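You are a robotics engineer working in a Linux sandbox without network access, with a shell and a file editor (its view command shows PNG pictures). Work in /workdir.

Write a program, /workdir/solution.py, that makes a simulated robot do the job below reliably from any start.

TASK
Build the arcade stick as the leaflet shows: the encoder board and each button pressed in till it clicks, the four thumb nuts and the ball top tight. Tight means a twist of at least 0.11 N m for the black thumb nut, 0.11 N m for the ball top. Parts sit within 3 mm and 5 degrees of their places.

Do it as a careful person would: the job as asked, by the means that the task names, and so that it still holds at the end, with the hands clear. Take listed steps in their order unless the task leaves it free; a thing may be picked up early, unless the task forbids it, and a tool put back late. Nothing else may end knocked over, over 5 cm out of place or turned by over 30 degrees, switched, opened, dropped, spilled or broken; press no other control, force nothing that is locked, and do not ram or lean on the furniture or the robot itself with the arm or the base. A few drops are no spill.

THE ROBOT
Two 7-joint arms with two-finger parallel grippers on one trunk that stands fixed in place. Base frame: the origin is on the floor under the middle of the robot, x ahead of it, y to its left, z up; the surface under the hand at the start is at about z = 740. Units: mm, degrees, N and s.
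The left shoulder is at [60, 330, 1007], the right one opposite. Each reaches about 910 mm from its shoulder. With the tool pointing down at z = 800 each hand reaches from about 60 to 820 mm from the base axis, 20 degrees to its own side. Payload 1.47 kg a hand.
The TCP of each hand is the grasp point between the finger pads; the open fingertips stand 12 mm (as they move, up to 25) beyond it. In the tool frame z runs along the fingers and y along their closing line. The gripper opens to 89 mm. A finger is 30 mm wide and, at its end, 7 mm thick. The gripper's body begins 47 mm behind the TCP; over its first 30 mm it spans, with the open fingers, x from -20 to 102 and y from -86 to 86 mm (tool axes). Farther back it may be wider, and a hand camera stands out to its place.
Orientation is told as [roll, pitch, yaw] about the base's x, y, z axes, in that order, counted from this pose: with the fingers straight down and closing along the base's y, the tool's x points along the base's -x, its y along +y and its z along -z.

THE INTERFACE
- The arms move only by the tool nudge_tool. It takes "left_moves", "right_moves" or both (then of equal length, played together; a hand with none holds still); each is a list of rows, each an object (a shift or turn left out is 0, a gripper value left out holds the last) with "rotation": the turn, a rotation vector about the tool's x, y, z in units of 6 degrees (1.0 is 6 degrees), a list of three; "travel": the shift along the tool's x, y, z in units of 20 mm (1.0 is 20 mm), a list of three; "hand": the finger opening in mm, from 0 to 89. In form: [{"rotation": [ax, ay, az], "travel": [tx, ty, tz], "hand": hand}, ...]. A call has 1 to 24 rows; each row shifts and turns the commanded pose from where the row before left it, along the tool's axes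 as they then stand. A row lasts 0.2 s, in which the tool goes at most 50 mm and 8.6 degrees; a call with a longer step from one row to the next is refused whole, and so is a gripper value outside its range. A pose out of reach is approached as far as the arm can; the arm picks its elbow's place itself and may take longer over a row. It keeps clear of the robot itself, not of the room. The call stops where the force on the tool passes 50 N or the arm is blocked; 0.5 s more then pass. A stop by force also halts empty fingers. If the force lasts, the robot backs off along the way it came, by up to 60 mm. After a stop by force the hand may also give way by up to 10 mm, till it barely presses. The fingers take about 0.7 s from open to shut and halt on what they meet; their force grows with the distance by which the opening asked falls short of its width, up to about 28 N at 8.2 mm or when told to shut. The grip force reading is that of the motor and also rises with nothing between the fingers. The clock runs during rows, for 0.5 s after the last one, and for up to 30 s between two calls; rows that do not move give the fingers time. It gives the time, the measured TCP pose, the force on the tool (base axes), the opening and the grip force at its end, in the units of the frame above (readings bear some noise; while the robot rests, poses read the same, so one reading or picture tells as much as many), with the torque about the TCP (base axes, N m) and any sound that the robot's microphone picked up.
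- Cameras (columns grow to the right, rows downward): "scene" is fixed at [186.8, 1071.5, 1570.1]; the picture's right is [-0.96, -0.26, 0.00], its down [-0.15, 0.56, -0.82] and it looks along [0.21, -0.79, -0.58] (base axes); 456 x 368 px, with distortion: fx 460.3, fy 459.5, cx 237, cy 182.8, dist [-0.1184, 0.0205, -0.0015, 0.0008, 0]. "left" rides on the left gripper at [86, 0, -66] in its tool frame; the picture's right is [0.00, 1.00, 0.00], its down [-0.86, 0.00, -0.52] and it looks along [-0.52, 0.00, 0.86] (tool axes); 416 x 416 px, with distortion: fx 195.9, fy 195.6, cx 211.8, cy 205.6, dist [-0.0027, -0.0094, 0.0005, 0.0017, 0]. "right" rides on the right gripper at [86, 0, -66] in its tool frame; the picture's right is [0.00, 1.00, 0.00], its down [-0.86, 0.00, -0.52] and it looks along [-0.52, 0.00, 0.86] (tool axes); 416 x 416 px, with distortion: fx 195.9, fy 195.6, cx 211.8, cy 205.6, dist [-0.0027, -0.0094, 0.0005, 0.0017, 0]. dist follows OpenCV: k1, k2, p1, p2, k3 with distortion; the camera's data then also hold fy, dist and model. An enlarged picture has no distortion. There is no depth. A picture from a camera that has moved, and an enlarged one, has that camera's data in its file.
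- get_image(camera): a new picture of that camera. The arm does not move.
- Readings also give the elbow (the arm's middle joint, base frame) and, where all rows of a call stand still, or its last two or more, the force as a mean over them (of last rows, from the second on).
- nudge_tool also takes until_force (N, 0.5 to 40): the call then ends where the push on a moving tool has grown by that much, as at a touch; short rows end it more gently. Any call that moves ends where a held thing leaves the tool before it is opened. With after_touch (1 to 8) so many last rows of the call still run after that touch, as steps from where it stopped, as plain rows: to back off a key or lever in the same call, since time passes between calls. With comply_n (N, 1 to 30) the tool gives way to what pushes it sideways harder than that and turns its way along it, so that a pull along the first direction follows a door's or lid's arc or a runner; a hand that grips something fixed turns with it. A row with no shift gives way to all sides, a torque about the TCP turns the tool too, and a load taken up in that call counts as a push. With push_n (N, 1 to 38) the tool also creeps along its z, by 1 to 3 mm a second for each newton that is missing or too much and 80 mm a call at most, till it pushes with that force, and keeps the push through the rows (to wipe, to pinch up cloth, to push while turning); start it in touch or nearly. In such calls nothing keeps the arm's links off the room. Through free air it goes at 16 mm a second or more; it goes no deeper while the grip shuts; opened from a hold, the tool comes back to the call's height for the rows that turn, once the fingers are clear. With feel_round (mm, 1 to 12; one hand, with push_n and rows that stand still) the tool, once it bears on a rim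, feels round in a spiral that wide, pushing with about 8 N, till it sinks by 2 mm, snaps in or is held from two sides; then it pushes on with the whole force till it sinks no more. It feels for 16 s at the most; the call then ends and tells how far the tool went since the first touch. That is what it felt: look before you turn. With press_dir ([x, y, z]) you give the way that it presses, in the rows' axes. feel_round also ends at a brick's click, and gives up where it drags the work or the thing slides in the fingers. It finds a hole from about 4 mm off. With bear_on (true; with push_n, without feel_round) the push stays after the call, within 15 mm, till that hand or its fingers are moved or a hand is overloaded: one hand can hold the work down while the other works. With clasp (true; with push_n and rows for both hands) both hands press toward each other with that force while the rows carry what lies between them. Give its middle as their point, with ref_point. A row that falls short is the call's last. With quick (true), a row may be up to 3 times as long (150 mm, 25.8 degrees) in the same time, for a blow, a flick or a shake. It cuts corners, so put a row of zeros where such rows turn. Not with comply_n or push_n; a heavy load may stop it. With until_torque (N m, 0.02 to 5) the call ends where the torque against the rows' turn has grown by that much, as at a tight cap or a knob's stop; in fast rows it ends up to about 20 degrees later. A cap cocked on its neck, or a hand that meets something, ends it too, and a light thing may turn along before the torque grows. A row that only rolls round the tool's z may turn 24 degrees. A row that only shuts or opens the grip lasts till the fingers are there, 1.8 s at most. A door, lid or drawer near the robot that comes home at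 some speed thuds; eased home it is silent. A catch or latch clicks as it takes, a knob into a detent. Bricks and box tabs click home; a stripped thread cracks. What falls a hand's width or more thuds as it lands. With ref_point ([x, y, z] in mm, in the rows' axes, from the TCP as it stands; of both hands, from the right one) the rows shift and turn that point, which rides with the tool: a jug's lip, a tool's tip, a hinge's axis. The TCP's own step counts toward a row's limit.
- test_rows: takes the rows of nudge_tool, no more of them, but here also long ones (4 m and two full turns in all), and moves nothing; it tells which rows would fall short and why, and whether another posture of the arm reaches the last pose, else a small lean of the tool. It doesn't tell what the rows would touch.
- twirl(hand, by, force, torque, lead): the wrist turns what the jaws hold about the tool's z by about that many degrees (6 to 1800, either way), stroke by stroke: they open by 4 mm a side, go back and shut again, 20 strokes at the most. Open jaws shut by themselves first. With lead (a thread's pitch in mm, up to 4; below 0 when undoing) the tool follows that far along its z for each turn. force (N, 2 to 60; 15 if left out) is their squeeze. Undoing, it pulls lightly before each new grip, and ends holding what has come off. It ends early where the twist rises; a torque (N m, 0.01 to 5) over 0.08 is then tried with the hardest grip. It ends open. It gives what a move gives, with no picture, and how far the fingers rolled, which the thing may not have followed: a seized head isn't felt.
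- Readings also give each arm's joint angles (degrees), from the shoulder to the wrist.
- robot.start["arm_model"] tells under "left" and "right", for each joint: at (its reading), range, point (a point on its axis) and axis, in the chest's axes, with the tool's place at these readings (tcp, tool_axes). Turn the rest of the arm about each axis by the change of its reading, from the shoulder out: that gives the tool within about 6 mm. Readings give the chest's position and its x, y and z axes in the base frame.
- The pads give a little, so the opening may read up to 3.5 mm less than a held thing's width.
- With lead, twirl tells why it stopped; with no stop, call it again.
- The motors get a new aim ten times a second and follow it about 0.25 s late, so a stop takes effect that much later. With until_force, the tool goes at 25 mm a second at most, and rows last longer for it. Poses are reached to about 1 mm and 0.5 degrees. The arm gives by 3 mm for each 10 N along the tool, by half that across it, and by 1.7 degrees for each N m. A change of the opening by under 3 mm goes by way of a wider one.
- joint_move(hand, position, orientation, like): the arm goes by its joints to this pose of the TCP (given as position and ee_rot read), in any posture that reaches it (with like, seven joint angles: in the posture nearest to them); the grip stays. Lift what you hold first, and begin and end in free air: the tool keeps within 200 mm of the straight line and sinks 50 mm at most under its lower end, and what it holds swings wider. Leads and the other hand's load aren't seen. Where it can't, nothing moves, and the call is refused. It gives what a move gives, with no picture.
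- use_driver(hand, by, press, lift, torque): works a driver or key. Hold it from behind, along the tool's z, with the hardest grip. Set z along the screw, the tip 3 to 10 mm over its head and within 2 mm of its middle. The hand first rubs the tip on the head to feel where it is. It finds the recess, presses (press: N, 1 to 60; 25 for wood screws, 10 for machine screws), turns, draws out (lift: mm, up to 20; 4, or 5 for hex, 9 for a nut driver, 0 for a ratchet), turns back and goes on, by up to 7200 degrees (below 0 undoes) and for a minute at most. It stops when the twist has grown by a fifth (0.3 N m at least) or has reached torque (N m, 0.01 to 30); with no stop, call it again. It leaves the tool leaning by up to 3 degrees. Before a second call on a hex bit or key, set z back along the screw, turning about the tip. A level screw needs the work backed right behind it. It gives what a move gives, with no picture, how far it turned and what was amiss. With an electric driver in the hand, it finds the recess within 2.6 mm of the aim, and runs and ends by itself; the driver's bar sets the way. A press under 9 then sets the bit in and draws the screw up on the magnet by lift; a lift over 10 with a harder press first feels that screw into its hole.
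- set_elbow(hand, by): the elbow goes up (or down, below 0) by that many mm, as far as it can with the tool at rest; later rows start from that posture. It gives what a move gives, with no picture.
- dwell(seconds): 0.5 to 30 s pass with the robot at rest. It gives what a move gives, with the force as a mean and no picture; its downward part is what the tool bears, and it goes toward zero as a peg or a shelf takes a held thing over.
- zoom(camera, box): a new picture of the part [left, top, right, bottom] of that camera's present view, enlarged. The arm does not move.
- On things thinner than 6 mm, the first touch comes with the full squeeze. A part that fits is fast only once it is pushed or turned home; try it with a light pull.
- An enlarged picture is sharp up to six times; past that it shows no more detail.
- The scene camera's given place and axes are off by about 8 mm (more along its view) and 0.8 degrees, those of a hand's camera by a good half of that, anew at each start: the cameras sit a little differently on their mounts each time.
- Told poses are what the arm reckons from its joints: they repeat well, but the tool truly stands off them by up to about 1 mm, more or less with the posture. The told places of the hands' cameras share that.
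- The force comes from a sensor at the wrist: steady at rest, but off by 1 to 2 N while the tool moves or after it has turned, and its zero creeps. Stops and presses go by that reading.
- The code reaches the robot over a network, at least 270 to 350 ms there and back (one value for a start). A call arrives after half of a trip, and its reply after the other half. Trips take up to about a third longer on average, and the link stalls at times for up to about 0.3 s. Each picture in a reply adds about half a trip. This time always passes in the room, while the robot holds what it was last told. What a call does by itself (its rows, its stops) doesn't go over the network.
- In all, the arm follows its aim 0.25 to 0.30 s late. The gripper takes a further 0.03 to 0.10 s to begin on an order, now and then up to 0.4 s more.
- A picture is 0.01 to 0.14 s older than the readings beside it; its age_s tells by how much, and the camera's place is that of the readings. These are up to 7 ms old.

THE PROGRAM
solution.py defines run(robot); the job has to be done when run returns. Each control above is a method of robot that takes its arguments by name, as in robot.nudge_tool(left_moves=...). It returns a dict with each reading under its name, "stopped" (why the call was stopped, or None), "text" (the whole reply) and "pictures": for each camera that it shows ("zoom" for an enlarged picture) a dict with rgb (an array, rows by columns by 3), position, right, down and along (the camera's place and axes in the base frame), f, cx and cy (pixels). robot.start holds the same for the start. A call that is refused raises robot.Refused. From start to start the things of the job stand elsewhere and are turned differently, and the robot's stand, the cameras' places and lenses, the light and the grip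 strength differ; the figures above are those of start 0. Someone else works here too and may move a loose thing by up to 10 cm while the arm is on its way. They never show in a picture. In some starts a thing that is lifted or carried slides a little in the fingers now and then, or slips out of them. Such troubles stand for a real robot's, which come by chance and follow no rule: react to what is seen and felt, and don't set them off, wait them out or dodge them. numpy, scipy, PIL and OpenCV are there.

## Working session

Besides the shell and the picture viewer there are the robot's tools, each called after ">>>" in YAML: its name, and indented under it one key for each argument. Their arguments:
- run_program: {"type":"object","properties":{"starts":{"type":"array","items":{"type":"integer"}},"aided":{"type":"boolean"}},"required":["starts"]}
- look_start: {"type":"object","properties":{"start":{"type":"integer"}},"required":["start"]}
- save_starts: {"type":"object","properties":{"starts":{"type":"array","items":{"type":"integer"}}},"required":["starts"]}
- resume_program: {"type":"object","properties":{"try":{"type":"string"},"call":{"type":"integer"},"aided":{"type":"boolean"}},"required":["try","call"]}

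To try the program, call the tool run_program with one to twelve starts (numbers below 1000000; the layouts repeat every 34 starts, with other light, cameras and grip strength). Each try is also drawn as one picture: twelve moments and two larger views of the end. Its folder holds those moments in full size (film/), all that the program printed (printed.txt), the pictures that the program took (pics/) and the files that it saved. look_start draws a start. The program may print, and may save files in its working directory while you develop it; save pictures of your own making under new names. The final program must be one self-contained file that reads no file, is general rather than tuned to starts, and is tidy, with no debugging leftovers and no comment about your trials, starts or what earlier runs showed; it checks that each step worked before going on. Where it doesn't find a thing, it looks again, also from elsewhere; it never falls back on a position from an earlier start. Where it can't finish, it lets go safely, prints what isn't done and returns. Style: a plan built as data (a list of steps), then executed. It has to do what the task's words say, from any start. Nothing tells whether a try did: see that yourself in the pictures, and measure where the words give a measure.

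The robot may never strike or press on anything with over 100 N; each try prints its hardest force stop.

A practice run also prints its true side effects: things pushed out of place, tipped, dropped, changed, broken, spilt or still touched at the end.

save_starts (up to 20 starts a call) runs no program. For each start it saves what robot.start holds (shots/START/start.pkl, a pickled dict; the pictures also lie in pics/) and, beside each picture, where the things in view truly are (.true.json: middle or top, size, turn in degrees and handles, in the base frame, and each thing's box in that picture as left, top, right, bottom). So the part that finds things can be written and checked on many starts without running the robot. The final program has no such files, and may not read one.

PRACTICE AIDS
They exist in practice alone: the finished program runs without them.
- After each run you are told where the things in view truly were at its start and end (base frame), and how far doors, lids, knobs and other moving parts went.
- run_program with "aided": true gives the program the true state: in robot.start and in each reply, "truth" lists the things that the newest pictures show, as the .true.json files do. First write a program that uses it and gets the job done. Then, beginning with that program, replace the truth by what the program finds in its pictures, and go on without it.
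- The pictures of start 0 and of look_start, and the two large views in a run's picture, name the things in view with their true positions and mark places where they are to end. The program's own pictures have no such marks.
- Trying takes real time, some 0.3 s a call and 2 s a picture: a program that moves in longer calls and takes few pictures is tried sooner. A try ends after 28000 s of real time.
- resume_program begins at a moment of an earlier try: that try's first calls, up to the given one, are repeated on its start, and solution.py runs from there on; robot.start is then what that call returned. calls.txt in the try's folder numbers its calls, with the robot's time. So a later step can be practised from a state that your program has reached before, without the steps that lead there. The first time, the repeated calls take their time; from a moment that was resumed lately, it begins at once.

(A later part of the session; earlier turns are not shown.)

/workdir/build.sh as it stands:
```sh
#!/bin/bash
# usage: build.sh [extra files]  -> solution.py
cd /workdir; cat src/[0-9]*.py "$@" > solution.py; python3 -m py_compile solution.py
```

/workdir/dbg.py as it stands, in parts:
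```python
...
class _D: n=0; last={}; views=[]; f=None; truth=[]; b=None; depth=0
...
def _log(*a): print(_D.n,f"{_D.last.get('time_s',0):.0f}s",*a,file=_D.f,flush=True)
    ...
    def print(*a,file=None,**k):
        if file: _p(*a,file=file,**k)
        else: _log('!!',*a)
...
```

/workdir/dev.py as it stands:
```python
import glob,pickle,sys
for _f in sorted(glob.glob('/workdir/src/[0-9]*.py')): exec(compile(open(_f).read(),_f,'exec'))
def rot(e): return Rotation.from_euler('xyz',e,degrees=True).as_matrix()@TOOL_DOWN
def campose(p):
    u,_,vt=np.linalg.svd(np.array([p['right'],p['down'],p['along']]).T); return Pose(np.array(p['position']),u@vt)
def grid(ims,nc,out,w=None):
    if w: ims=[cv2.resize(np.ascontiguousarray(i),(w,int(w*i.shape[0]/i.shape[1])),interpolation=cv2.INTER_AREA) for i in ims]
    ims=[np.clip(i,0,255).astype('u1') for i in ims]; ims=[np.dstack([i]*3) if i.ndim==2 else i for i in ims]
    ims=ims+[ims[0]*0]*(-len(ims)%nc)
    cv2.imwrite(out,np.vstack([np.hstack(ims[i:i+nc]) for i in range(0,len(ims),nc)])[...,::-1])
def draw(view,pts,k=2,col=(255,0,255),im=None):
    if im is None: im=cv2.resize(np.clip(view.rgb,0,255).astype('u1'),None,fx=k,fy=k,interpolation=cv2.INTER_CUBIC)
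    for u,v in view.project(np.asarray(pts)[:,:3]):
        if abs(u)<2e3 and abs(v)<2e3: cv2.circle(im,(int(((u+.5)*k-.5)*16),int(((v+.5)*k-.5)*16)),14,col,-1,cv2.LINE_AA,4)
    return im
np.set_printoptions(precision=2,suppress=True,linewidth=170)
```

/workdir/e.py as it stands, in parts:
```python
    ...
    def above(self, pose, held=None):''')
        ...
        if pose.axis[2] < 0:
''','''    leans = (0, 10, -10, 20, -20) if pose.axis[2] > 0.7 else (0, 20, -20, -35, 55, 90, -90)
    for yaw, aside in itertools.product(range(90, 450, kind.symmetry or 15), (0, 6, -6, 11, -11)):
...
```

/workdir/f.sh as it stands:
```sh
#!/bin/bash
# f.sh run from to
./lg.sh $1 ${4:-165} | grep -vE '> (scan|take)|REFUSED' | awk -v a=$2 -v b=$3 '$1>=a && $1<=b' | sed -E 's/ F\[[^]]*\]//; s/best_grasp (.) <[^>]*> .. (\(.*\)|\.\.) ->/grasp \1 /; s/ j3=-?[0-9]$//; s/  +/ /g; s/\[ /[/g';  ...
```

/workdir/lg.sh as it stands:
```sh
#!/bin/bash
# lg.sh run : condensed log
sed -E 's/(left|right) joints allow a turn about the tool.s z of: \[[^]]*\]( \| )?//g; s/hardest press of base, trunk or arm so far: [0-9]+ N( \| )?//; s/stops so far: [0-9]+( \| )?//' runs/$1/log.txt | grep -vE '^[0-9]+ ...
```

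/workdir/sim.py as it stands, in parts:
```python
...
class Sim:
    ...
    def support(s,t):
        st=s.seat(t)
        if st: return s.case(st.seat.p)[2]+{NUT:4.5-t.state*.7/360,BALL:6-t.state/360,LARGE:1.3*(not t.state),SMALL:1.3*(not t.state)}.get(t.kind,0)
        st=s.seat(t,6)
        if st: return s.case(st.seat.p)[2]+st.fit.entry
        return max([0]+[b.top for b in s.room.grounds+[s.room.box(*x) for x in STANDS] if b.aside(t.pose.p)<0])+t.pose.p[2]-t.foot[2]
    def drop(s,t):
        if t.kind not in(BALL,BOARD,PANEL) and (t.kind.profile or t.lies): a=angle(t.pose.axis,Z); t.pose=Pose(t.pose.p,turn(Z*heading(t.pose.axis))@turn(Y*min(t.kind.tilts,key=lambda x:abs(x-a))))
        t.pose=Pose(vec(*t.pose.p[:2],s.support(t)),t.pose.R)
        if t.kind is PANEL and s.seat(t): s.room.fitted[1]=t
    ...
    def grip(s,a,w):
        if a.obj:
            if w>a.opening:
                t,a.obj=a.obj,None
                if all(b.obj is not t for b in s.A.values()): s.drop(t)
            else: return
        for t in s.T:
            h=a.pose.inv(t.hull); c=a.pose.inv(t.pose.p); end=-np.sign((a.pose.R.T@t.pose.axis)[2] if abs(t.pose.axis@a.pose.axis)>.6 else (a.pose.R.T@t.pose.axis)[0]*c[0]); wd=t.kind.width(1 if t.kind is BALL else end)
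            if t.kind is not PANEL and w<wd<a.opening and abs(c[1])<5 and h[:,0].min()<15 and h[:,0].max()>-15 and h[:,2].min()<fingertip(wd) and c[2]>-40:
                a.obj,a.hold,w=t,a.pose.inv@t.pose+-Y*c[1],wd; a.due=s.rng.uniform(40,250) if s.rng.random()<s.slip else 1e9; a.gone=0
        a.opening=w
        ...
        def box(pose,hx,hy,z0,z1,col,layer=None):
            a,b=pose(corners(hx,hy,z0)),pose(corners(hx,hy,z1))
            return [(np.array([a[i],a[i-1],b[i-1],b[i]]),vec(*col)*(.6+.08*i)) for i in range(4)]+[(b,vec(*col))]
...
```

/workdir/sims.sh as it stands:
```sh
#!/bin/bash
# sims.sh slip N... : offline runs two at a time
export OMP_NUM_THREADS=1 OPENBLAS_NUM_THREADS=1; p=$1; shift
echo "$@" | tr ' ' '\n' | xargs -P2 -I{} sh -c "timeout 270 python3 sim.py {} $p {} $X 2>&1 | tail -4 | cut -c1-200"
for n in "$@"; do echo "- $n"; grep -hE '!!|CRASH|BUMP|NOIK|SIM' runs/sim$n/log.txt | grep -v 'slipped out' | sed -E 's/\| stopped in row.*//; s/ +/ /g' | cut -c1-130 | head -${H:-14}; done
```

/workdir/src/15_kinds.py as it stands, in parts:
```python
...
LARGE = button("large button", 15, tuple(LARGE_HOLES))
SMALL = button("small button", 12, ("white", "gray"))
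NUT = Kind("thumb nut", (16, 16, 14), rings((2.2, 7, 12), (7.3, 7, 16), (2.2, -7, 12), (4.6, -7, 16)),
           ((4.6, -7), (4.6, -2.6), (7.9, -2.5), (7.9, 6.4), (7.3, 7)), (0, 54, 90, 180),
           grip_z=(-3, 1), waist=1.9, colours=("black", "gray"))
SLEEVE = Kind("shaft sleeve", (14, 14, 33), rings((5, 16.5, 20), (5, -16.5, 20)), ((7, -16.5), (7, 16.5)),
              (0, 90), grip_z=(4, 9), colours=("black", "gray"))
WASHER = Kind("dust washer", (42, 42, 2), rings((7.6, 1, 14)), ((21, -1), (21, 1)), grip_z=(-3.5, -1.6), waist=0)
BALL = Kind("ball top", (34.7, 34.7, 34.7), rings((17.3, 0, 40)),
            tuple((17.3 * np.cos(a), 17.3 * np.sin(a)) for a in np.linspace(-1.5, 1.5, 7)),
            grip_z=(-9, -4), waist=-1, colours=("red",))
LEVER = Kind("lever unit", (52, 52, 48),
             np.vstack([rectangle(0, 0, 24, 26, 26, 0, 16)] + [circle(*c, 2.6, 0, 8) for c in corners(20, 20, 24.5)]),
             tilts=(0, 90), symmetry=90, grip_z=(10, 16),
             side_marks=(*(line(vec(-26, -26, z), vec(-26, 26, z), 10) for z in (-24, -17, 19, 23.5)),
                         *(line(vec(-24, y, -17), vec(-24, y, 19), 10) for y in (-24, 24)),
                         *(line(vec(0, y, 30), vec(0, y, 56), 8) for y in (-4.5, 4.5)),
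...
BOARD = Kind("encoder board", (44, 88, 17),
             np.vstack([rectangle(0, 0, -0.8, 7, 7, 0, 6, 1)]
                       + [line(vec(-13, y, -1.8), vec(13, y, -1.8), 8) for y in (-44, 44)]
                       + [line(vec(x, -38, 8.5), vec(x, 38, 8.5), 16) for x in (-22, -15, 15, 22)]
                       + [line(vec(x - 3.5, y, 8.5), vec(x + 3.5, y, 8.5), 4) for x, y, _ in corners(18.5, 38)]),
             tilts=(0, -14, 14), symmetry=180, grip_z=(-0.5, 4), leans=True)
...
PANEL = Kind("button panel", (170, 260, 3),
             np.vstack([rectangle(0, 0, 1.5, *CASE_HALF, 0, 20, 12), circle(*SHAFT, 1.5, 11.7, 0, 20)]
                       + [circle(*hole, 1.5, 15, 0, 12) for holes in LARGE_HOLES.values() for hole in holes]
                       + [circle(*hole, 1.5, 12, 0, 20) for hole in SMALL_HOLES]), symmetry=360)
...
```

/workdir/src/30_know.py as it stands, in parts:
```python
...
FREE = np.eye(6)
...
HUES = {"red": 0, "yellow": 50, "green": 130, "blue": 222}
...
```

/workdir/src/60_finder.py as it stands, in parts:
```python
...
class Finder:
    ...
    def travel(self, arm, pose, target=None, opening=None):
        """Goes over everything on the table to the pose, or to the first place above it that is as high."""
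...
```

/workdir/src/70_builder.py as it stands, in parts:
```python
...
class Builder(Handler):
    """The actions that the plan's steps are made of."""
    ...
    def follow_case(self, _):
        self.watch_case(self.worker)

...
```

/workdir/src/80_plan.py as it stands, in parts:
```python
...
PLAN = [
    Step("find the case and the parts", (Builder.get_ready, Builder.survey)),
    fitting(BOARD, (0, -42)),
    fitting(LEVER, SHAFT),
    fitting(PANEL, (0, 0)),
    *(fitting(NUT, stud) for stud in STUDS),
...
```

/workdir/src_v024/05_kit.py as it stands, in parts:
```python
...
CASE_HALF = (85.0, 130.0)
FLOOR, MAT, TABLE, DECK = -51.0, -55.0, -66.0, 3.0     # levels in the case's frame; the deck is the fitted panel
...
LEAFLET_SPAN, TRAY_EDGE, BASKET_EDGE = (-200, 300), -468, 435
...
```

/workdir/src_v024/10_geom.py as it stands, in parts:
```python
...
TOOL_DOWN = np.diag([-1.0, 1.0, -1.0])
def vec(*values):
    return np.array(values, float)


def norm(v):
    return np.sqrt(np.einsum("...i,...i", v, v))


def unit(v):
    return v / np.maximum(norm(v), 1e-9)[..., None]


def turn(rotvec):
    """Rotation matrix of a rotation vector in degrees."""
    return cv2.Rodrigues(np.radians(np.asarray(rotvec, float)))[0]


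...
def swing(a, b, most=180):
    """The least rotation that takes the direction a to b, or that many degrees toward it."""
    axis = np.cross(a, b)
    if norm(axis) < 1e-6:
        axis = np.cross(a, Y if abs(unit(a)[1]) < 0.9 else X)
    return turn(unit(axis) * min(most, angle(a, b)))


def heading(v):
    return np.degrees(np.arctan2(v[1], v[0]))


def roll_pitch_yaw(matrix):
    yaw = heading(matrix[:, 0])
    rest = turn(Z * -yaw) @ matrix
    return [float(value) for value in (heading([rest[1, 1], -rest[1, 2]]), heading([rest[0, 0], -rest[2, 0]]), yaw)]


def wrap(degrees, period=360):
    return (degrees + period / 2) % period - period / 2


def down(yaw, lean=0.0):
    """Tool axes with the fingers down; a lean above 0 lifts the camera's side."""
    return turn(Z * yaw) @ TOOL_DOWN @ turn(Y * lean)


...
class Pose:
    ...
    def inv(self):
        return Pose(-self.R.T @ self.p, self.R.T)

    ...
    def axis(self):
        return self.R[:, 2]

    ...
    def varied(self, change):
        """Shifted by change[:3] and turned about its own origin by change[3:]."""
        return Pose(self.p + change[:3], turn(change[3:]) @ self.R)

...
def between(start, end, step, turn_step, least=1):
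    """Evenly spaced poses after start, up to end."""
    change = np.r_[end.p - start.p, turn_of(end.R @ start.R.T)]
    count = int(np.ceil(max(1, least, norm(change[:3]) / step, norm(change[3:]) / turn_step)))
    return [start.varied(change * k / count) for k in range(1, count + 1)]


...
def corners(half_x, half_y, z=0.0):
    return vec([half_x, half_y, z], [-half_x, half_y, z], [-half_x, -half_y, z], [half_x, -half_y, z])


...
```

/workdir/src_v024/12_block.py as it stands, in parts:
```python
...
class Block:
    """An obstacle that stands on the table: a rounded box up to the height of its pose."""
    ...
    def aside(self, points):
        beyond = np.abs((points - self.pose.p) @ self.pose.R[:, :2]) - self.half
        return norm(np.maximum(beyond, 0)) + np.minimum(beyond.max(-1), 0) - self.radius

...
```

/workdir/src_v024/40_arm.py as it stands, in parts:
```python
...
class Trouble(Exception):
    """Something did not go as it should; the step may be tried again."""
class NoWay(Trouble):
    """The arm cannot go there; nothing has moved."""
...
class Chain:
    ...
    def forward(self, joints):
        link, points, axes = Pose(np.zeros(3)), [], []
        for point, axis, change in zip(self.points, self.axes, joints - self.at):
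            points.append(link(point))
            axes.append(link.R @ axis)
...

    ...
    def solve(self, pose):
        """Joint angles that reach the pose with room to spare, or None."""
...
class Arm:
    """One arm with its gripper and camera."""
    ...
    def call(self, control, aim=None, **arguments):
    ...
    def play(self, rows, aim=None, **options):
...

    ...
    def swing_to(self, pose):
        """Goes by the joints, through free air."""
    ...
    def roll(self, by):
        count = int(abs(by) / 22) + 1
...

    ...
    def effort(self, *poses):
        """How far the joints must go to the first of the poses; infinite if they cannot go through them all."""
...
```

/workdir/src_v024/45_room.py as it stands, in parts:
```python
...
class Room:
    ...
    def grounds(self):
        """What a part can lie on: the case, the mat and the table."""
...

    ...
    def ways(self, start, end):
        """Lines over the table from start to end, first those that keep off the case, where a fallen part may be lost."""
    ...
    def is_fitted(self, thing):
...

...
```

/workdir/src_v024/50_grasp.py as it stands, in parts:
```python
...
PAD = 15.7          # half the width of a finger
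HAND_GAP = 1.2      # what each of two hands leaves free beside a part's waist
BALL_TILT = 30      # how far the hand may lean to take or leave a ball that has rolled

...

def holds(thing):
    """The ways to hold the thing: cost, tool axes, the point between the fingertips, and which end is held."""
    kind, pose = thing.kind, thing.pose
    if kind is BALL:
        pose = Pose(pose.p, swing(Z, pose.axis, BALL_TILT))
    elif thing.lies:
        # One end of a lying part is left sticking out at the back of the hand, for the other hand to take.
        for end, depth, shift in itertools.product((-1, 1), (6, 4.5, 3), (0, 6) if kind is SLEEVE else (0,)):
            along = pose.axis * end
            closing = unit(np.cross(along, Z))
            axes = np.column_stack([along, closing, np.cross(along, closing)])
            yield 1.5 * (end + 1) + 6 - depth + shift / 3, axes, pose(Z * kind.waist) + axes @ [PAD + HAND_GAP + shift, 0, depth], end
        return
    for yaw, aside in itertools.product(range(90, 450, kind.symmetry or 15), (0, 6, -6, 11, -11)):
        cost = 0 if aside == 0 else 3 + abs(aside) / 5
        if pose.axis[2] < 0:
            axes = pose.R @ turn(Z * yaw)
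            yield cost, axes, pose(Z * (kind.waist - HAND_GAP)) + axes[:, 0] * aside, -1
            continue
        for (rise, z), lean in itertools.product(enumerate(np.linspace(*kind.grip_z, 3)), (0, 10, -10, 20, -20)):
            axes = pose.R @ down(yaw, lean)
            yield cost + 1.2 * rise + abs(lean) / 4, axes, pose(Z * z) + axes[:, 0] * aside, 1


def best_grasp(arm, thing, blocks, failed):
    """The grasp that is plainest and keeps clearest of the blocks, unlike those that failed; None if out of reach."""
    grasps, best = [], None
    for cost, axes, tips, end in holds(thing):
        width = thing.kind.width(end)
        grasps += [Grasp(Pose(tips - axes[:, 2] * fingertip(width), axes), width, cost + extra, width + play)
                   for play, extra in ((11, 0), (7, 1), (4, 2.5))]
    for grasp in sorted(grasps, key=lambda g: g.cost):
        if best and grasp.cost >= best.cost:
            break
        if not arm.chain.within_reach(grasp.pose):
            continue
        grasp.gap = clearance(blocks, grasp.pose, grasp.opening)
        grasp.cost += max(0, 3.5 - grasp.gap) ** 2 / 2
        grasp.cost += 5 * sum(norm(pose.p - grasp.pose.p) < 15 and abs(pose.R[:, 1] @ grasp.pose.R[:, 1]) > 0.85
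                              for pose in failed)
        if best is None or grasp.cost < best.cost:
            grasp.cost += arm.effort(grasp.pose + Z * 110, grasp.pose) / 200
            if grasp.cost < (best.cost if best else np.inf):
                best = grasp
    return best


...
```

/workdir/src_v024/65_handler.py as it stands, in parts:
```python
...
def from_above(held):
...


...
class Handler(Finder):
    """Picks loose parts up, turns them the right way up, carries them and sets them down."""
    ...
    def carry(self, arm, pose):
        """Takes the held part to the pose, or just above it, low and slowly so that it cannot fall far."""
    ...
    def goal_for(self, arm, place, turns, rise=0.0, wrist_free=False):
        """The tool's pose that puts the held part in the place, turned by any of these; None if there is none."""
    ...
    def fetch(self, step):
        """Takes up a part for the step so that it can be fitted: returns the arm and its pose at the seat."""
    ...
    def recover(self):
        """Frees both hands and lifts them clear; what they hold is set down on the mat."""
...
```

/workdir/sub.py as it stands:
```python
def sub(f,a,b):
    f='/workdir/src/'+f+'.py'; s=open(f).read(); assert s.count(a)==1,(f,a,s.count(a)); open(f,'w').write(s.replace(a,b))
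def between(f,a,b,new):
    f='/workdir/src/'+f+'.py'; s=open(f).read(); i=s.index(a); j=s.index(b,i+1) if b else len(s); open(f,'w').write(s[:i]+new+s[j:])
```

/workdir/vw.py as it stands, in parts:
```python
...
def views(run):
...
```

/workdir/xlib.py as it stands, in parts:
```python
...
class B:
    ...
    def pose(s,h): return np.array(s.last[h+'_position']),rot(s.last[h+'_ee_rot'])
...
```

```bash
cd /workdir; export OMP_NUM_THREADS=1 OPENBLAS_NUM_THREADS=1; python3 - <<'E'
s=open('e.py').read()
s=s.replace("leans = (0, 10, -10, 20, -20) if pose.axis[2] > 0.7 else (0, 20, -20, -35, 55, 90, -90)","leans = (0, 10, -10, 20, -20) + (-35, 55) * bool(pose.axis[2] < 0.7) + (90, -90) * bool(thing.lies)")
open('e.py','w').write(s)
E
cat >> e.py <<'E'
sub('50_grasp','''itertools.product(enumerate(np.linspace(*kind.grip_z, 3)), (0, 10, -10, 20, -20)):
            axes = pose.R @ down(yaw, lean)
            yield''','''itertools.product(enumerate(np.linspace(*kind.grip_z, 3)), leans):
            axes = pose.R @ down(yaw, lean)
            if axes[2, 2] < -0.5:
                yield''')
sub('65_handler','held.pose.axis[2] < -0.7\n','held.pose.axis[2] < -0.55\n')
sub('65_handler','''        """Passes the part from hand to hand till one holds it from above, and returns that arm."""
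        while not from_above(arm.held):''','''        """Passes a round part from hand to hand till one holds it from above, and returns that arm."""
        while arm.held.kind.profile and not from_above(arm.held):''')
sub('65_handler','''        """Sets the held part on a free place of the mat, upright if it is held from above."""
        held = arm.held
        axes = TOOL_DOWN @ held.pose.R
        if from_above(held):
            axes = swing(axes[:, 2], Z, BALL_TILT if held.kind is BALL else 180) @ axes
''','''        """Sets the held part on a free place of the mat: upright if it can, else with its top toward the robot."""
        held, turns = arm.held, np.arange(0, 360, 30)
        axes = TOOL_DOWN @ held.pose.R
        if from_above(held):
            axes = swing(axes[:, 2], Z, BALL_TILT if held.kind is BALL else 180) @ axes
        elif not held.kind.profile:
            turns = turns[np.abs(wrap(turns + heading(axes[:, 2]))) > 110]
''')
sub('65_handler','self.goal_for(arm, place, range(0, 360, 30))','self.goal_for(arm, place, turns)')
sub('40_arm','''        hold = self.pose.inv @ thing.pose
''','''        hold = self.pose.inv @ thing.pose
        if thing.kind is SLEEVE and hold.axis[2] > 0.7:     # it is the same either way up
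            hold = hold.varied(FREE[3] * 180)
''')
# H
between('40_arm','    def swing_to','    def roll(','''    def swing_to(self, pose):
        """Goes by the joints, through free air; with a load in short stages, so that it is never fast."""
        joints = self.chain.solve(pose)
        if joints is None:
            raise NoWay("a pose is out of reach")
        stages = int(np.abs(joints - self.joints).max() / 18) if self.held else 0
        for stage in np.linspace(self.joints, joints, stages + 2)[1:-1]:
            with contextlib.suppress(NoWay):
                self.set_joints(self.chain.forward(stage)[0], stage)
        self.set_joints(pose, joints)

    def set_joints(self, pose, joints):
        for _ in range(3):
            self.call("joint_move", pose, hand=self.name, position=pose.p.tolist(),
                      orientation=roll_pitch_yaw(pose.R @ TOOL_DOWN), like=joints.tolist())
            if not self.jolted:
                break
        if self.stopped:
            raise Trouble(f"the {self.name} arm was stopped: {self.stopped}")

''')
sub('65_handler','self.travel(arm, Pose(arm.aim.p - Z * 150, down(180)))','self.travel(arm, self.under(arm, arm.aim))')
sub('65_handler','''        below = [Pose(meeting - Z * 150, down(yaw)) for yaw in (180, 90 * side, giver.aim.yaw)]
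        self.carry(giver, min(below, key=lambda pose: giver.effort(pose)))
        self.travel(giver, Pose(meeting - axes @ held.pose.p, axes))
''','''        pose = Pose(meeting - axes @ held.pose.p, axes)
        self.carry(giver, self.under(giver, pose))
        self.travel(giver, pose)
''')
sub('65_handler','''    def check_hold(self''','''    @staticmethod
    def under(arm, pose):
        """The pose with the fingers down, near the mat, from which the hand rises most easily to the given one."""
        poses = sorted((Pose(pose.p - Z * 150, down(yaw)) for yaw in range(0, 360, 45)), key=pose.turn_to)
        return next((low for low in poses if arm.effort(low, low + Z * 100) < np.inf), poses[0])

    def check_hold(self''')
# I
between('45_room','    def ways(','    def move_case','''    def ways(self, start, end, radius):
        """Lines over the table for a load of that radius, first those on which it would come to least harm if it fell."""
        def risk(line):
            edges = [np.abs(block.aside(line)) for block in self.grounds[1:]]
            perils = [block.aside(line) for block in 2 * (self.walls + self.holes) + self.grounds[:1]]
            return len(line) + np.sum(np.less(edges + perils, radius + 4))

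        ring, own = vec(*CASE_HALF, 0) + radius + 18, self.case.inv(end)
        side = np.argmax((np.abs(own) - ring)[:2])
        own[side] = np.copysign(ring[side], own[side])
        stations, lines = self.case(corners(*ring[:2])), []
        for count, gate in itertools.product(range(3), ([], [self.case(own)])):
            for stops in itertools.permutations(stations, count):
                ends = [start, *stops, *gate, end]
                lines.append(np.vstack([start] + [np.linspace(a, b, int(norm((b - a)[:2]) / 16) + 2)[1:]
                                                  for a, b in zip(ends, ends[1:])]))
        return sorted(lines, key=risk)

''')
sub('65_handler','room.ways(start.p, pose.p)[:8]','room.ways(start.p, pose.p, max(arm.held.kind.size[:2]) / 2)[:8]')
# J
sub('45_room','''            if thing.score > 0.33 and self.grounds[-1].aside(thing.pose.p) < 0:
''','''            if thing.score > 0.33 and self.grounds[-1].aside(thing.pose.p) < 0 < leaflet.aside(thing.pose.p):
''')
sub('45_room','''        covers = [Block(self.case, CASE_HALF)] * (not self.closed) + [
''','''        leaflet = self.box((LEAFLET_FOOT, 900), LEAFLET_SPAN, TABLE)
        covers = [leaflet] + [Block(self.case, CASE_HALF)] * (not self.closed) + [
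''')
sub('05_kit','LEAFLET_SPAN, TRAY_EDGE, BASKET_EDGE = (-200, 300), -468, 435','LEAFLET_FOOT, LEAFLET_SPAN = 215, (-200, 300)\nTRAY_EDGE, BASKET_EDGE = -468, 435')
# give up after a full search; look at the case again before a new attempt
sub('40_arm','''class Missing(Trouble):''','''class Lost(Trouble):
    """A part is nowhere on the table."""


class Missing(Trouble):''')
sub('60_finder','raise Trouble(f"no {colour}','raise Lost(f"no {colour}')
sub('80_plan','''                builder.recover()
            while actions:''','''                builder.recover()
            while actions:''')
sub('80_plan','''            if isinstance(trouble, Missing):''','''            if isinstance(trouble, Lost):
                break
            if isinstance(trouble, Missing):''')
sub('70_builder','''        arm, goal = self.fetch(step)
''','''        if self.attempt:
            self.follow_case(step)
        arm, goal = self.fetch(step)
''')
E
python3 e.py; ./sims.sh 0.25 2 3 11 21 28 33
```

```text
2 81s sim 1363s unseated: ['shaft sleeve', 'dust washer', 'large button', 'large button', 'large button', 'large button', 'large button', 'large button', 'large button', 'small button', 'small button'
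3 82s sim 2008s unseated: []
21 86s sim 2723s unseated: []
11 107s sim 2198s unseated: ['shaft sleeve', 'dust washer', 'ball top']
28 98s sim 2196s unseated: []
33 108s sim 2996s unseated: []
- 2
67 106s nudge_tool heard: thud SIM [482. -46. 760.] t0 
455 1150s nudge_tool heard: thud SIM [ 420. -229. 767.] t82 
593 1359s !! fit the blue large button at (0, 14): no blue large button is to be found
595 1363s !! not done: fit the blue large button at (0, 14); fit the red large button at (-25, -23); fit the red large button at (
- 3
360 887s !! fit the thumb nut at (73, 118): the thumb nut has slid in the fingers
490 1212s nudge_tool heard: thud SIM [358. -12. 764.] t0 
801 1738s nudge_tool heard: thud SIM [346. -72. 768.] t76 
899 2008s !! the arcade stick is built
- 11
99 158s !! fit the lever unit at (-4, 78): the lever unit has slid in the fingers
461 1171s nudge_tool heard: thud SIM [ 475. -304. 764.] t0 
539 1302s nudge_tool heard: thud SIM [ 405. -168. 764.] t0 
590 1386s !! fit the red large button at (14, -23): the large button has slid in the fingers
615 1436s !! fit the red large button at (14, -23): the large button has slid in the fingers
726 1629s nudge_tool heard: thud SIM [ 450. -110. 764.] t0 
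908 1942s nudge_tool heard: thud SIM [414. -96. 758.] t90 
919 1956s !! fit the shaft sleeve at (-4, 78): there is no room for the fingers round the shaft sleeve
929 1968s !! fit the shaft sleeve at (-4, 78): there is no room for the fingers round the shaft sleeve
939 1981s !! fit the shaft sleeve at (-4, 78): there is no room for the fingers round the shaft sleeve
1003 2075s !! fit the shaft sleeve at (-4, 78): there is no room for the fingers round the shaft sleeve
1013 2087s !! fit the shaft sleeve at (-4, 78): there is no room for the fingers round the shaft sleeve
1023 2100s !! fit the shaft sleeve at (-4, 78): there is no room for the fingers round the shaft sleeve
1087 2194s !! fit the shaft sleeve at (-4, 78): there is no room for the fingers round the shaft sleeve
- 21
300 693s nudge_tool heard: thud SIM [ 357. -104. 758.] t180 
570 1372s !! fit the red large button at (-25, -23): the large button has slid in the fingers
594 1416s !! fit the red large button at (-25, -23): the large button has slid in the fingers
618 1461s !! fit the red large button at (-25, -23): the large button has slid in the fingers
702 1607s nudge_tool heard: thud SIM [ 604. -226. 756.] t82 
819 1808s !! fit the green large button at (-31, -97): the large button has slid in the fingers
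966 2051s nudge_tool heard: thud SIM [332. -34. 758.] t90 
1054 2212s !! fit the dust washer at (-4, 78): the dust washer has slid in the fingers
1101 2294s nudge_tool heard: thud SIM [276. 2. 780.] t82 
1141 2360s nudge_tool heard: thud SIM [320. -82. 768.] t65 
1291 2723s !! the arcade stick is built
- 28
313 708s !! fit the thumb nut at (-73, -118): the thumb nut has slid in the fingers
596 1386s !! fit the yellow large button at (-25, -60): the large button has slid in the fingers
710 1575s !! fit the green large button at (8, -97): the large button has slid in the fingers
824 1771s nudge_tool heard: thud SIM [287. -20. 768.] t0 
1021 2196s !! the arcade stick is built
- 33
236 487s nudge_tool heard: thud SIM [562. 256. 759.] t90 
516 1271s nudge_tool heard: thud SIM [309. 75. 764.] t180 
579 1385s nudge_tool heard: thud SIM [ 489. -110. 767.] t82 
761 1696s nudge_tool heard: thud SIM [ 400. -169. 764.] t180 
781 1729s nudge_tool heard: thud SIM [ 402. -141. 767.] t82 
1194 2644s !! fit the ball top at (-4, 78): the ball top is not on its thread
1211 2666s !! fit the ball top at (-4, 78): the fingers did not close on the ball top
1239 2707s !! fit the ball top at (-4, 78): the left arm finds no clear way
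1247 2718s !! fit the ball top at (-4, 78): the left arm finds no clear way
1349 2996s !! the arcade stick is built
```

```bash
cd /workdir; cat g.sh; W=190 ./g.sh sim2 440 520 | head -40; echo; W=190 ./g.sh sim11 900 930; echo;  W=190 ./g.sh sim33 1170 1260
```

```text
#!/bin/bash
# g.sh run from to : terse log
./lg.sh $1 260 | awk -v a=$2 -v b=$3 '$1>=a && $1<=b' | grep -vE "${V:-> (scan|take)|still|feel|None}" | sed -E 's/ F\[[^]]*\]//; s/best_grasp (.) <[^>]*> ->/grasp \1 /; s/inspect (.) <[^>]*> -> </insp \1 </; s/(in_fingers|with_hole) ([^ ]+) <[^>]*> ->/\1 \2/; s/  +/ /g; s/\[ /[/g; s/joint_move.*moved/jm/; s/; the commanded pose.*//; s/fit the //; s/ j3=-?[0-9]{1,2}$//' | cut -c1-${W:-150}; echo
442 1126s > move_case [433. 105.1 806. ]y-0.0t0
442 1126s ===== blue large button at (-39, 14) cpu 42
447 1134s insp R <blue large [450. -324. 753.] t0 0.98> TRUE[button [0. 0. 0.] t0] 
447 1134s grasp R G([450. -324. 778.2]y179.9t0 c0.0 gap3.5 o44) 
454 1147s > carry R [394. 119.1 861.3]y180.0t0
455 1150s nudge_tool heard: thud SIM [420. -229. 767.] t82 | stopped in row 8: the held thing left the tool 
455 1150s !! blue large button at (-39, 14): the large button has slipped out of the fingers
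455 1150s > recover 
460 1155s > move_case [433. 105.1 806. ]y0.0t0
466 1163s insp R <blue large [499.1 -255.7 764. ] t0 0.98> TRUE[button [-0. -0. 0.] t0] 
466 1163s grasp R G([499.1 -255.7 789.2]y-180.0t0 c0.0 gap7.7 o44) 
473 1176s > carry R [394. 119. 861.3]y-180.0t0
476 1185s in_fingers v476 <blue large [394.2 119. 835.8] t0 0.93> TRUE[button [0.2 0. -0.2] t0] 
486 1202s probe R [394. 119. 816.7] 15 3 -> 1.30 
487 1204s nudge_tool heard: snap 
490 1207s > move_case [432.9 105. 806. ]y0.0t0
490 1207s ===== blue large button at (0, 14) cpu 45


907 1939s > carry R [478.8 133. 907.6]y-90.0t0
908 1942s nudge_tool heard: thud SIM [414. -96. 758.] t90 | stopped in row 10: the held thing left the tool 
908 1942s !! shaft sleeve at (-4, 78): the shaft sleeve has slipped out of the fingers
908 1942s > recover 
913 1948s > move_case [482.9 54.8 806. ]y-0.0t0
919 1956s insp R <black shaft [413.9 -95.7 758. ] t90 0.94> TRUE[sleeve [0. -0. 0.] t90] 
919 1956s grasp R G([398.5 -91.6 777.1]y-14.8t0 c121.2 gap-11.8 o18) 
919 1956s grasp L G([398.5 -91.6 777.1]y-14.8t0 c121.2 gap-11.8 o18) 
919 1956s !! shaft sleeve at (-4, 78): there is no room for the fingers round the shaft sleeve
919 1956s > recover 
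923 1961s > move_case [482.9 54.9 806. ]y-0.0t0
929 1968s insp R <black shaft [413.8 -95.7 758. ] t90 0.94> TRUE[sleeve [-0. -0. 0.] t90] 
929 1968s grasp R G([396.5 -91.1 777.1]y-14.8t0 c129.4 gap-12.2 o18) 
929 1968s grasp L G([396.5 -91.1 777.1]y-14.8t0 c129.4 gap-12.2 o18) 
929 1968s !! shaft sleeve at (-4, 78): there is no room for the fingers round the shaft sleeve
929 1968s > recover 


1170 2522s twirl by=210 tq=0.16 j3=0.0 j7=-105.0 [428.77, 182.93, 867.43]
1172 2535s twirl by=210 tq=0.16 j3=0.0 j7=-105.0 [428.77, 182.93, 866.85]
1174 2547s twirl by=210 tq=0.16 j3=0.0 j7=-105.0 [428.77, 182.93, 866.26]
1176 2559s twirl by=210 tq=0.16 j3=0.0 j7=-105.0 [428.77, 182.93, 865.68]
1178 2571s twirl by=210 tq=0.16 j3=0.0 j7=-105.0 [428.77, 182.93, 865.1]
1180 2583s twirl by=210 tq=0.16 j3=0.0 j7=-105.0 [428.77, 182.93, 864.51]
1182 2596s twirl by=210 tq=0.16 j3=0.0 j7=-105.0 [428.77, 182.93, 863.93]
1184 2608s twirl by=210 tq=0.16 j3=0.0 j7=-105.0 [428.77, 182.93, 863.35]
1186 2620s twirl by=210 tq=0.16 j3=0.0 j7=-105.0 [428.77, 182.93, 862.76]
1188 2632s twirl by=210 tq=0.16 j3=0.0 j7=-105.0 [428.77, 182.93, 862.18]
1194 2644s probe L [428.8 182.9 872.5] 9 3 -> -3.00 
1194 2644s !! ball top at (-4, 78): the ball top is not on its thread
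1194 2644s > recover 
1198 2648s > move_case [432.9 105. 806. ]y0.0t0
1204 2654s with_hole (v1202,v1204) <red ball [428.7 182.8 826.3] t92 0.94> TRUE[sleeve [-0.2 -0.1 5.3] t0] TRUE[washer [-0.2 -0.1 16.3] t0] TRUE[top [-0. -0. 0.] t90] 
1204 2654s insp L <red ball [428.7 182.8 826.3] t92 0.94> TRUE[sleeve [-0.2 -0.1 5.3] t0] TRUE[washer [-0.2 -0.1 16.3] t0] TRUE[top [-0. -0. 0.] t90] 
1204 2654s grasp L G([432.1 174.4 842. ]y119.0t30 c2.1 gap2.8 o46) 
1211 2666s !! ball top at (-4, 78): the fingers did not close on the ball top
1211 2666s > recover 
1216 2672s > move_case [432.9 104.9 806. ]y0.0t0
1222 2678s insp L <red ball [428.6 182.9 826.3] t92 0.91> TRUE[sleeve [-0.3 -0.1 5.3] t0] TRUE[washer [-1. -0.5 16.3] t0] TRUE[top [-0.1 0. 0. ] t90] 
1222 2678s grasp L G([433.8 177.2 845.5]y78.9t23 c6.0 gap2.1 o46) 
1222 2678s grasp R G([433.8 177.2 845.5]y-101.1t23 c6.1 gap2.1 o46) 
1229 2690s > set_down L
1229 2690s > carry L [434.2 -77.8 815.8]y93.7t30
1239 2707s insp L <red ball [440. -86.9 768.3] t40 0.99> TRUE[top [0. 0.1 0. ] t38] 
1239 2707s grasp L G([445.2 -94.4 784. ]y120.6t30 c1.5 gap3.6 o46) 
1239 2707s !! ball top at (-4, 78): the left arm finds no clear way
1239 2707s > recover 
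1243 2712s > move_case [432.9 105.1 806. ]y0.0t0
1247 2718s insp L <red ball [440. -86.9 768.3] t40 0.99> TRUE[top [-0. 0.1 0. ] t38] 
1247 2718s grasp L G([445.2 -94.4 784. ]y120.6t30 c6.5 gap3.6 o46) 
1247 2718s grasp R G([445.2 -94.4 784. ]y120.6t30 c6.5 gap3.6 o46) 
1247 2718s !! ball top at (-4, 78): the left arm finds no clear way
1247 2718s > recover 
1251 2723s > move_case [432.9 105. 806. ]y0.0t0
1255 2728s insp L <red ball [440. -86.9 768.3] t40 0.99> TRUE[top [0. 0.1 0. ] t38] 
1255 2728s grasp L G([441.9 -94.5 787.4]y161.0t23 c6.8 gap1.7 o46) 
1255 2728s grasp R G([441.9 -94.5 787.4]y161.0t23 c6.8 gap1.7 o46) 
```

```bash
cd /workdir; ./f.sh sim2 455 600 200 | grep -v feel | cut -c1-170 | tail -42 | head -24; python3 vw.py 3 400 sim2:462,493,497
```

```text
455 1150s nudge_tool heard: thud SIM [420. -229. 767.] t82 | stopped in row 8: the held thing left the tool 
455 1150s !! fit the blue large button at (-39, 14): the large button has slipped out of the fingers
455 1150s > recover 
460 1155s > move_case [433. 105.1 806. ]y0.0t0
466 1163s inspect R <blue large [499.2 -255.7 764. ] t0 0.97> -> <blue large [499.1 -255.7 764. ] t0 0.98> TRUE[button [-0. -0. 0.] t0] 
466 1163s best_grasp R <blue large [499.1 -255.7 764. ] t0 1.00> -> G([499.1 -255.7 789.2]y-180.0t0 c0.0 gap7.7 o44) 
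469 1168s still (v469) [0.3 0. 0. ] 0.97
473 1176s > carry R [394. 119. 861.3]y-180.0t0
476 1185s in_fingers v476 <blue large [394. 119. 836.1] t0 1.00> -> <blue large [394.2 119. 835.8] t0 0.93> TRUE[button [0.2 0. -0.2] t0] 
486 1202s probe R [394. 119. 816.7] 15 3 -> 1.30 
487 1204s nudge_tool heard: snap 
490 1207s > move_case [432.9 105. 806. ]y0.0t0
490 1207s ===== fit the blue large button at (0, 14) cpu 45
494 1211s inspect R <blue large [405.2 18.3 822. ] t180 0.34> -> None 
503 1224s inspect L <blue large [405. -2.9 822. ] t180 0.33> -> None 
509 1233s inspect L <blue large [399.1 6.2 822. ] t0 0.34> -> None 
546 1291s inspect R <blue large [440.6 -2.9 822. ] t180 0.33> -> None 
555 1305s inspect L <blue large [419.2 79.2 822. ] t180 0.37> -> None 
557 1307s inspect L <blue large [419.2 45.4 822. ] t180 0.37> -> None 
561 1313s inspect L <blue large [399.1 6.2 822. ] t0 0.34> -> None 
569 1324s inspect L <blue large [422.8 113.9 822. ] t180 0.39> -> None 
571 1326s inspect L <blue large [436. 79.7 822. ] t180 0.37> -> None 
573 1328s inspect L <blue large [436. 45.6 822. ] t180 0.37> -> None 
593 1359s !! fit the blue large button at (0, 14): no blue large button is to be found
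```

View /workdir/my/m.png

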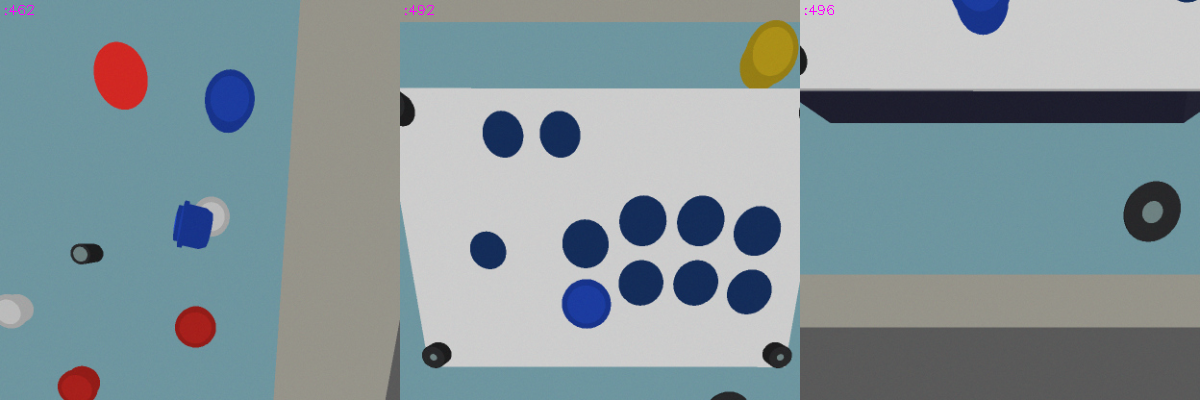

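```bash
cd /workdir; export OMP_NUM_THREADS=1 OPENBLAS_NUM_THREADS=1; cat > e.py <<'E'
from sub import *
between('50_grasp','def holds(thing):','def best_grasp','''def lying_holds(thing):
    """A round part on its side is held with one end sticking out for the other hand, or if need be by both ends."""
    kind, pose = thing.kind, thing.pose
    for end, depth in itertools.product((-1, 1), (6, 4.5, 3)):
        along = pose.axis * end
        closing = unit(np.cross(along, Z))
        axes = np.column_stack([along, closing, np.cross(along, closing)])
        for shift in (0, 6) if kind is SLEEVE else (0,):
            tips = pose(Z * kind.waist) + axes @ [PAD + HAND_GAP + shift, 0, depth]
            yield 1.5 * (end + 1) * (kind is not SLEEVE) + 6 - depth + shift / 3, axes, tips, kind.width(end)
        axes = down(heading(closing))
        for aside in ASIDES:
            yield 20 - depth + abs(aside) / 5, axes, pose.p + axes @ [aside, 0, depth], kind.size[2] + 1


def holds(thing):
    """The ways to hold the thing: cost, tool axes, the point between the fingertips, and its width there."""
    kind, pose = thing.kind, thing.pose
    if kind is BALL:
        pose = Pose(pose.p, swing(Z, pose.axis, BALL_TILT))
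    elif thing.lies and kind.profile:
        yield from lying_holds(thing)
        return
    leans = (0, 10, -10, 20, -20) + (-35, 55) * bool(pose.axis[2] < 0.7) + (90, -90) * bool(pose.axis[2] < 0.5)
    for yaw, aside in itertools.product(range(90, 450, kind.symmetry or 15), ASIDES):
        cost = 0 if aside == 0 else 3 + abs(aside) / 5
        if pose.axis[2] < 0 and kind.profile:
            axes = pose.R @ turn(Z * yaw)
            yield cost, axes, pose(Z * (kind.waist - HAND_GAP)) + axes[:, 0] * aside, kind.width(-1)
            continue
        for (rise, z), lean in itertools.product(enumerate(np.linspace(*kind.grip_z, 3)), leans):
            axes = pose.R @ down(yaw, lean)
            if axes[2, 2] < -0.5:
                yield cost + 1.2 * rise + abs(lean) / 4, axes, pose(Z * z) + axes[:, 0] * aside, kind.width(1)


''')
sub('50_grasp','''    for cost, axes, tips, end in holds(thing):
        width = thing.kind.width(end)
''','''    for cost, axes, tips, width in holds(thing):
''')
sub('50_grasp','''BALL_TILT = 30 ''','''ASIDES = (0, 6, -6, 11, -11)    # how far off the middle of the pads a part may be held
BALL_TILT = 30 ''')
sub('50_grasp','arm.effort(grasp.pose + Z * 110, grasp.pose)','arm.effort(grasp.pose + (Z * 85 - grasp.pose.axis * 30), grasp.pose)')
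sub('65_handler','''        """Passes a round part from hand to hand till one holds it from above, and returns that arm."""
        while arm.held.kind.profile and not from_above(arm.held):''','''        """Passes a round part with a free end from hand to hand till one holds it from above; returns that arm."""
        while arm.held.kind.profile and abs(arm.held.pose.axis[1]) < 0.7 and not from_above(arm.held):''')
E
python3 e.py; ./sims.sh 0.25 11 33; cat x_flip.py
```

```text
11 83s sim 2145s unseated: ['shaft sleeve', 'dust washer', 'ball top']
33 94s sim 2974s unseated: []
- 11
99 158s !! fit the lever unit at (-4, 78): the lever unit has slid in the fingers
461 1171s nudge_tool heard: thud SIM [ 475. -304. 764.] t0 
539 1302s nudge_tool heard: thud SIM [ 405. -168. 764.] t0 
590 1386s !! fit the red large button at (14, -23): the large button has slid in the fingers
615 1436s !! fit the red large button at (14, -23): the large button has slid in the fingers
726 1629s nudge_tool heard: thud SIM [ 450. -110. 764.] t0 
908 1942s nudge_tool heard: thud SIM [414. -96. 758.] t90 
926 1970s !! fit the shaft sleeve at (-4, 78): the fingers did not close on the shaft sleeve
944 1998s !! fit the shaft sleeve at (-4, 78): the fingers did not close on the shaft sleeve
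962 2026s !! fit the shaft sleeve at (-4, 78): the fingers did not close on the shaft sleeve
980 2054s !! fit the shaft sleeve at (-4, 78): the fingers did not close on the shaft sleeve
998 2083s !! fit the shaft sleeve at (-4, 78): the fingers did not close on the shaft sleeve
1016 2111s !! fit the shaft sleeve at (-4, 78): the fingers did not close on the shaft sleeve
1034 2139s !! fit the shaft sleeve at (-4, 78): the fingers did not close on the shaft sleeve
- 33
236 487s nudge_tool heard: thud SIM [562. 256. 759.] t90 
516 1271s nudge_tool heard: thud SIM [309. 75. 764.] t180 
579 1385s nudge_tool heard: thud SIM [ 489. -110. 767.] t82 
761 1696s nudge_tool heard: thud SIM [ 400. -169. 764.] t180 
781 1729s nudge_tool heard: thud SIM [ 402. -141. 767.] t82 
1194 2644s !! fit the ball top at (-4, 78): the ball top is not on its thread
1211 2666s !! fit the ball top at (-4, 78): the fingers did not close on the ball top
1333 2974s !! the arcade stick is built

def _flips(b,step):
    for g in sorted([t for t in b.room.loose if t.kind in SMALL_PARTS and t.score>.5 and t.pose.axis[2]<.9],key=lambda t:t.pose.p[1]):
        if g in b.room.loose:
            t=b.confirm(g)
            if t and t.pose.axis[2]<.8: b.set_down(b.turn_upright(b.pick(t))); b.confirm(b.room.loose[-1])
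def _nuts(b,step):
    for g in sorted([t for t in b.room.loose if t.kind in (NUT,SLEEVE) and t.score>.42 and t.pose.p[0]<300 and t.pose.p[1]>200],key=doubt):
        if g in b.room.loose and (g.score<1 or g.pose.axis[2]<.8):
            t=b.confirm(g)
            if t and t.pose.axis[2]<.8: b.set_down(b.turn_upright(b.pick(t))); b.confirm(b.room.loose[-1])
ATTEMPTS=3
PLAN[:]=PLAN[:4]+[Step('flips',(_nuts,_flips)),PLAN[4],PLAN[8],*PLAN[-4:]]
_pf0=perform
def perform(b,s): return _pf0(b,s) or s.kind not in (PANEL,) and s is not PLAN[0]
```

```bash
cd /workdir; export OMP_NUM_THREADS=1 OPENBLAS_NUM_THREADS=1; python3 - <<'E'
s=open('sim.py').read()
s=s.replace("wd=t.kind.width(1 if t.kind is BALL else end)\n","wd=t.kind.width(1 if t.kind is BALL else end) if abs(t.pose.axis@a.pose.R[:,1])<.8 else t.kind.size[2]\n")
s=s.replace("if all(b.obj is not t for b in s.A.values()): s.drop(t)","if all(b.obj is not t for b in s.A.values()):\n                    if t.pose.p[2]-s.support(t)>25 and t.kind not in (BALL,BOARD): t.pose=Pose(t.pose.p+s.rng.normal(0,12,3),turn(Z*s.rng.uniform(0,360))@turn(Y*s.rng.choice(t.kind.tilts)))\n                    s.drop(t)")
open('sim.py','w').write(s)
E
cat > x_drop.py <<'E'

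# practice only: lets go of parts in mid-carry to exercise the recovery
_rng=np.random.default_rng(); _left={BOARD:1,LEVER:2,NUT:3,LARGE:4,SMALL:2,SLEEVE:2,WASHER:1,BALL:2}
class _S: due=None
_carry,_play,_sj=Handler.carry,Arm.play,Arm.set_joints
def _c(s,arm,pose):
    k=arm.held.kind; d=norm((pose.p-arm.aim.p)[:2])
    _S.due=_rng.uniform(0,d+40) if _left[k] and d>80 and _rng.random()<(.45 if k is LARGE else .8) else None
    try: return _carry(s,arm,pose)
    finally: _S.due=None
def _p2(a,rows,aim=None,**o):
    if a.held and _S.due is not None:
        for i,r in enumerate(rows):
            _S.due-=20*norm(vec(*r.get('travel',[0])))
            if _S.due<0 and i<18:
                _S.due=None; _left[a.held.kind]-=1; _log('!! TESTDROP',a.held.kind.name)
                rows=rows[:i]+[q|{'hand':min(89,a.opening+14)} for q in (rows[i:]+[{}]*3)[:3]]+[{},{'hand':0}]; aim=None; break
    return _play(a,rows,aim,**o)
def _j(a,pose,joints):
    _sj(a,pose,joints)
    if a.held and _rng.random()<.025: _log('!! TESTDROP high',a.held.kind.name,a.pose.p.round()); a.play([{'hand':a.opening+25},{},{},{'hand':0}])
Handler.carry,Arm.play,Arm.set_joints=_c,_p2,_j
def _lg(b,step): _log('!! at',b.arms[0].pose.p.round() if not b.arms[0].parked else b.arms[1].pose.p.round())
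for _s in PLAN:
    if _s.kind in (NUT,BALL): _s.actions=(Builder.insert,Builder.let_go)
_rc=Handler.recover
def _r(s): _lg(s,0); _rc(s)
Handler.recover=_r
_pf0=perform
def perform(b,s): return _pf0(b,s) or s.kind not in (PANEL,) and s is not PLAN[0]
E
X=x_drop.py H=40 ./sims.sh 0 4 6 | grep -v ' at \[' 
```

```text
6 144s sim 1719s unseated: []
4 235s sim 2322s unseated: ['thumb nut', 'large button']
- 4
95 152s !! TESTDROP lever unit
106 169s !! fit the lever unit at (-4, 78): the lever unit does not sit in its seat
335 533s !! TESTDROP thumb nut
356 568s !! TESTDROP thumb nut
378 604s !! TESTDROP thumb nut
547 881s !! fit the thumb nut at (73, 118): no thumb nut is to be found
560 904s !! TESTDROP large button
656 1085s !! TESTDROP large button
778 1301s !! TESTDROP large button
783 1315s !! fit the red large button at (14, -23): the button is not in its hole
878 1457s !! fit the red large button at (14, -23): no red large button is to be found
890 1478s !! TESTDROP large button
1028 1707s !! TESTDROP small button
1047 1739s !! TESTDROP small button
1183 1975s !! TESTDROP shaft sleeve
1202 2005s !! TESTDROP shaft sleeve
1255 2087s !! TESTDROP dust washer
1301 2162s !! TESTDROP ball top
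1328 2209s !! TESTDROP ball top
1390 2322s !! the arcade stick is built
- 6
67 109s !! TESTDROP encoder board
68 111s !! fit the encoder board at (0, -42): the encoder board is no longer in the hand
114 176s !! TESTDROP lever unit
223 357s !! TESTDROP thumb nut
244 391s !! TESTDROP thumb nut
264 426s !! TESTDROP thumb nut
582 978s !! TESTDROP large button
606 1016s !! TESTDROP ball top
663 1116s !! TESTDROP large button
668 1124s !! fit the yellow large button at (14, -60): something is in the large button's way
694 1162s !! TESTDROP large button
699 1171s !! fit the yellow large button at (14, -60): something is in the large button's way
699 1171s !! TESTDROP large button
839 1401s !! TESTDROP small button
859 1431s !! TESTDROP small button
963 1607s !! TESTDROP ball top
1024 1719s !! the arcade stick is built
```

```bash
cd /workdir; V='feel|still' W=170 ./g.sh sim4 376 400 | head -20; V='feel|still' W=170 ./g.sh sim4 776 800 | head -20; python3 - <<'E'
import sys; sys.argv=['']
from vw import *
V=views('sim4'); T=V[max(V)]['truth']; print([(t['name'],t['centre'].round(),t['tilt']) for t in T if t['name'] in('thumb nut','large button') and (t['centre'][2]<800 or t['tilt'] or t['centre'][2]>822)])
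E
```

```text
376 601s > take R <black thumb [260.8 166.5 758.9] t54 1.00> 15.80
378 604s > set_down R
378 604s > carry R [315.5 -63.8 807.6]y-30.0t35
378 604s !! TESTDROP thumb nut
379 606s !! thumb nut at (-73, -118): the thumb nut has slipped out of the fingers
379 606s > recover 
379 606s !! at [289. 56. 822.]
384 614s > move_case [432.9 105.1 806. ]y-0.0t0
384 614s > scan -143.81 -48.67 290.00
390 623s insp L <black thumb [331. 174.3 758.9] t90 0.80> TRUE[nut [-0.2 -0. 0. ] t90] 
390 623s grasp L G([321.8 168.3 778.1]y-146.8t0 c79.3 gap-7.5 o19) 
390 623s grasp R G([321.8 168.3 778.1]y-146.8t0 c79.4 gap-7.5 o19) 
396 635s > take L <black thumb [331. 174.3 758.9] t90 1.00> 15
398 638s > set_down L
398 638s > carry L [318.5 -76.5 808.1]y-150.0t0

776 1298s > take R <red large [272. 91. 764.] t0 1.00> 33.20
778 1301s > carry R [447. 82. 861.3]y150.0t0
778 1301s !! TESTDROP large button
783 1315s probe R [447. 82. 816.7] 15 3 -> -3.00 
783 1315s !! red large button at (14, -23): the button is not in its hole
783 1315s > recover 
783 1315s !! at [447. 82. 838.]
788 1320s > move_case [433.1 105. 806. ]y-0.0t0
788 1320s > scan 13.98 -22.97 290.00
794 1328s with_hole (v792,v794) None 
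794 1328s insp R <red ball [467.4 -77. 768.3] t0 0.99> TRUE[top [0. -0. 0.] t0] 
794 1328s > scan 0 0 290
796 1331s > scan -170 0 290
798 1334s > scan 0 200 290

[('thumb nut', array([270.,  88., 758.]), 0), ('large button', array([415.,  84., 822.]), 0)]
```

```bash
cd /workdir; export OMP_NUM_THREADS=1 OPENBLAS_NUM_THREADS=1; cat > e.py <<'E'
from sub import *
between('45_room','    def is_fitted','    def note','''    def is_fitted(self, thing):
        """Whether the thing is likely no more than a part that has been fitted."""
        alike = [other for other in self.fitted.values() if other.kind in (thing.kind, NUT, LARGE, SMALL)
                 and (thing.colour == other.colour or thing.colour not in HUES or not thing.kind.colours)]
        return any(norm((thing.pose.p - other.pose.p)[:2]) < (other.kind.size[0] / 2 if other.kind.profile else 10)
                   for other in alike)

''')
E
python3 e.py; ./sims.sh 0.1 8 && ./build.sh dbg.py x_drop.py; cp -r src src_v025
```

```text
8 50s sim 1855s unseated: []
- 8
252 521s !! fit the thumb nut at (73, -118): the thumb nut has slid in the fingers
805 1855s !! the arcade stick is built
```

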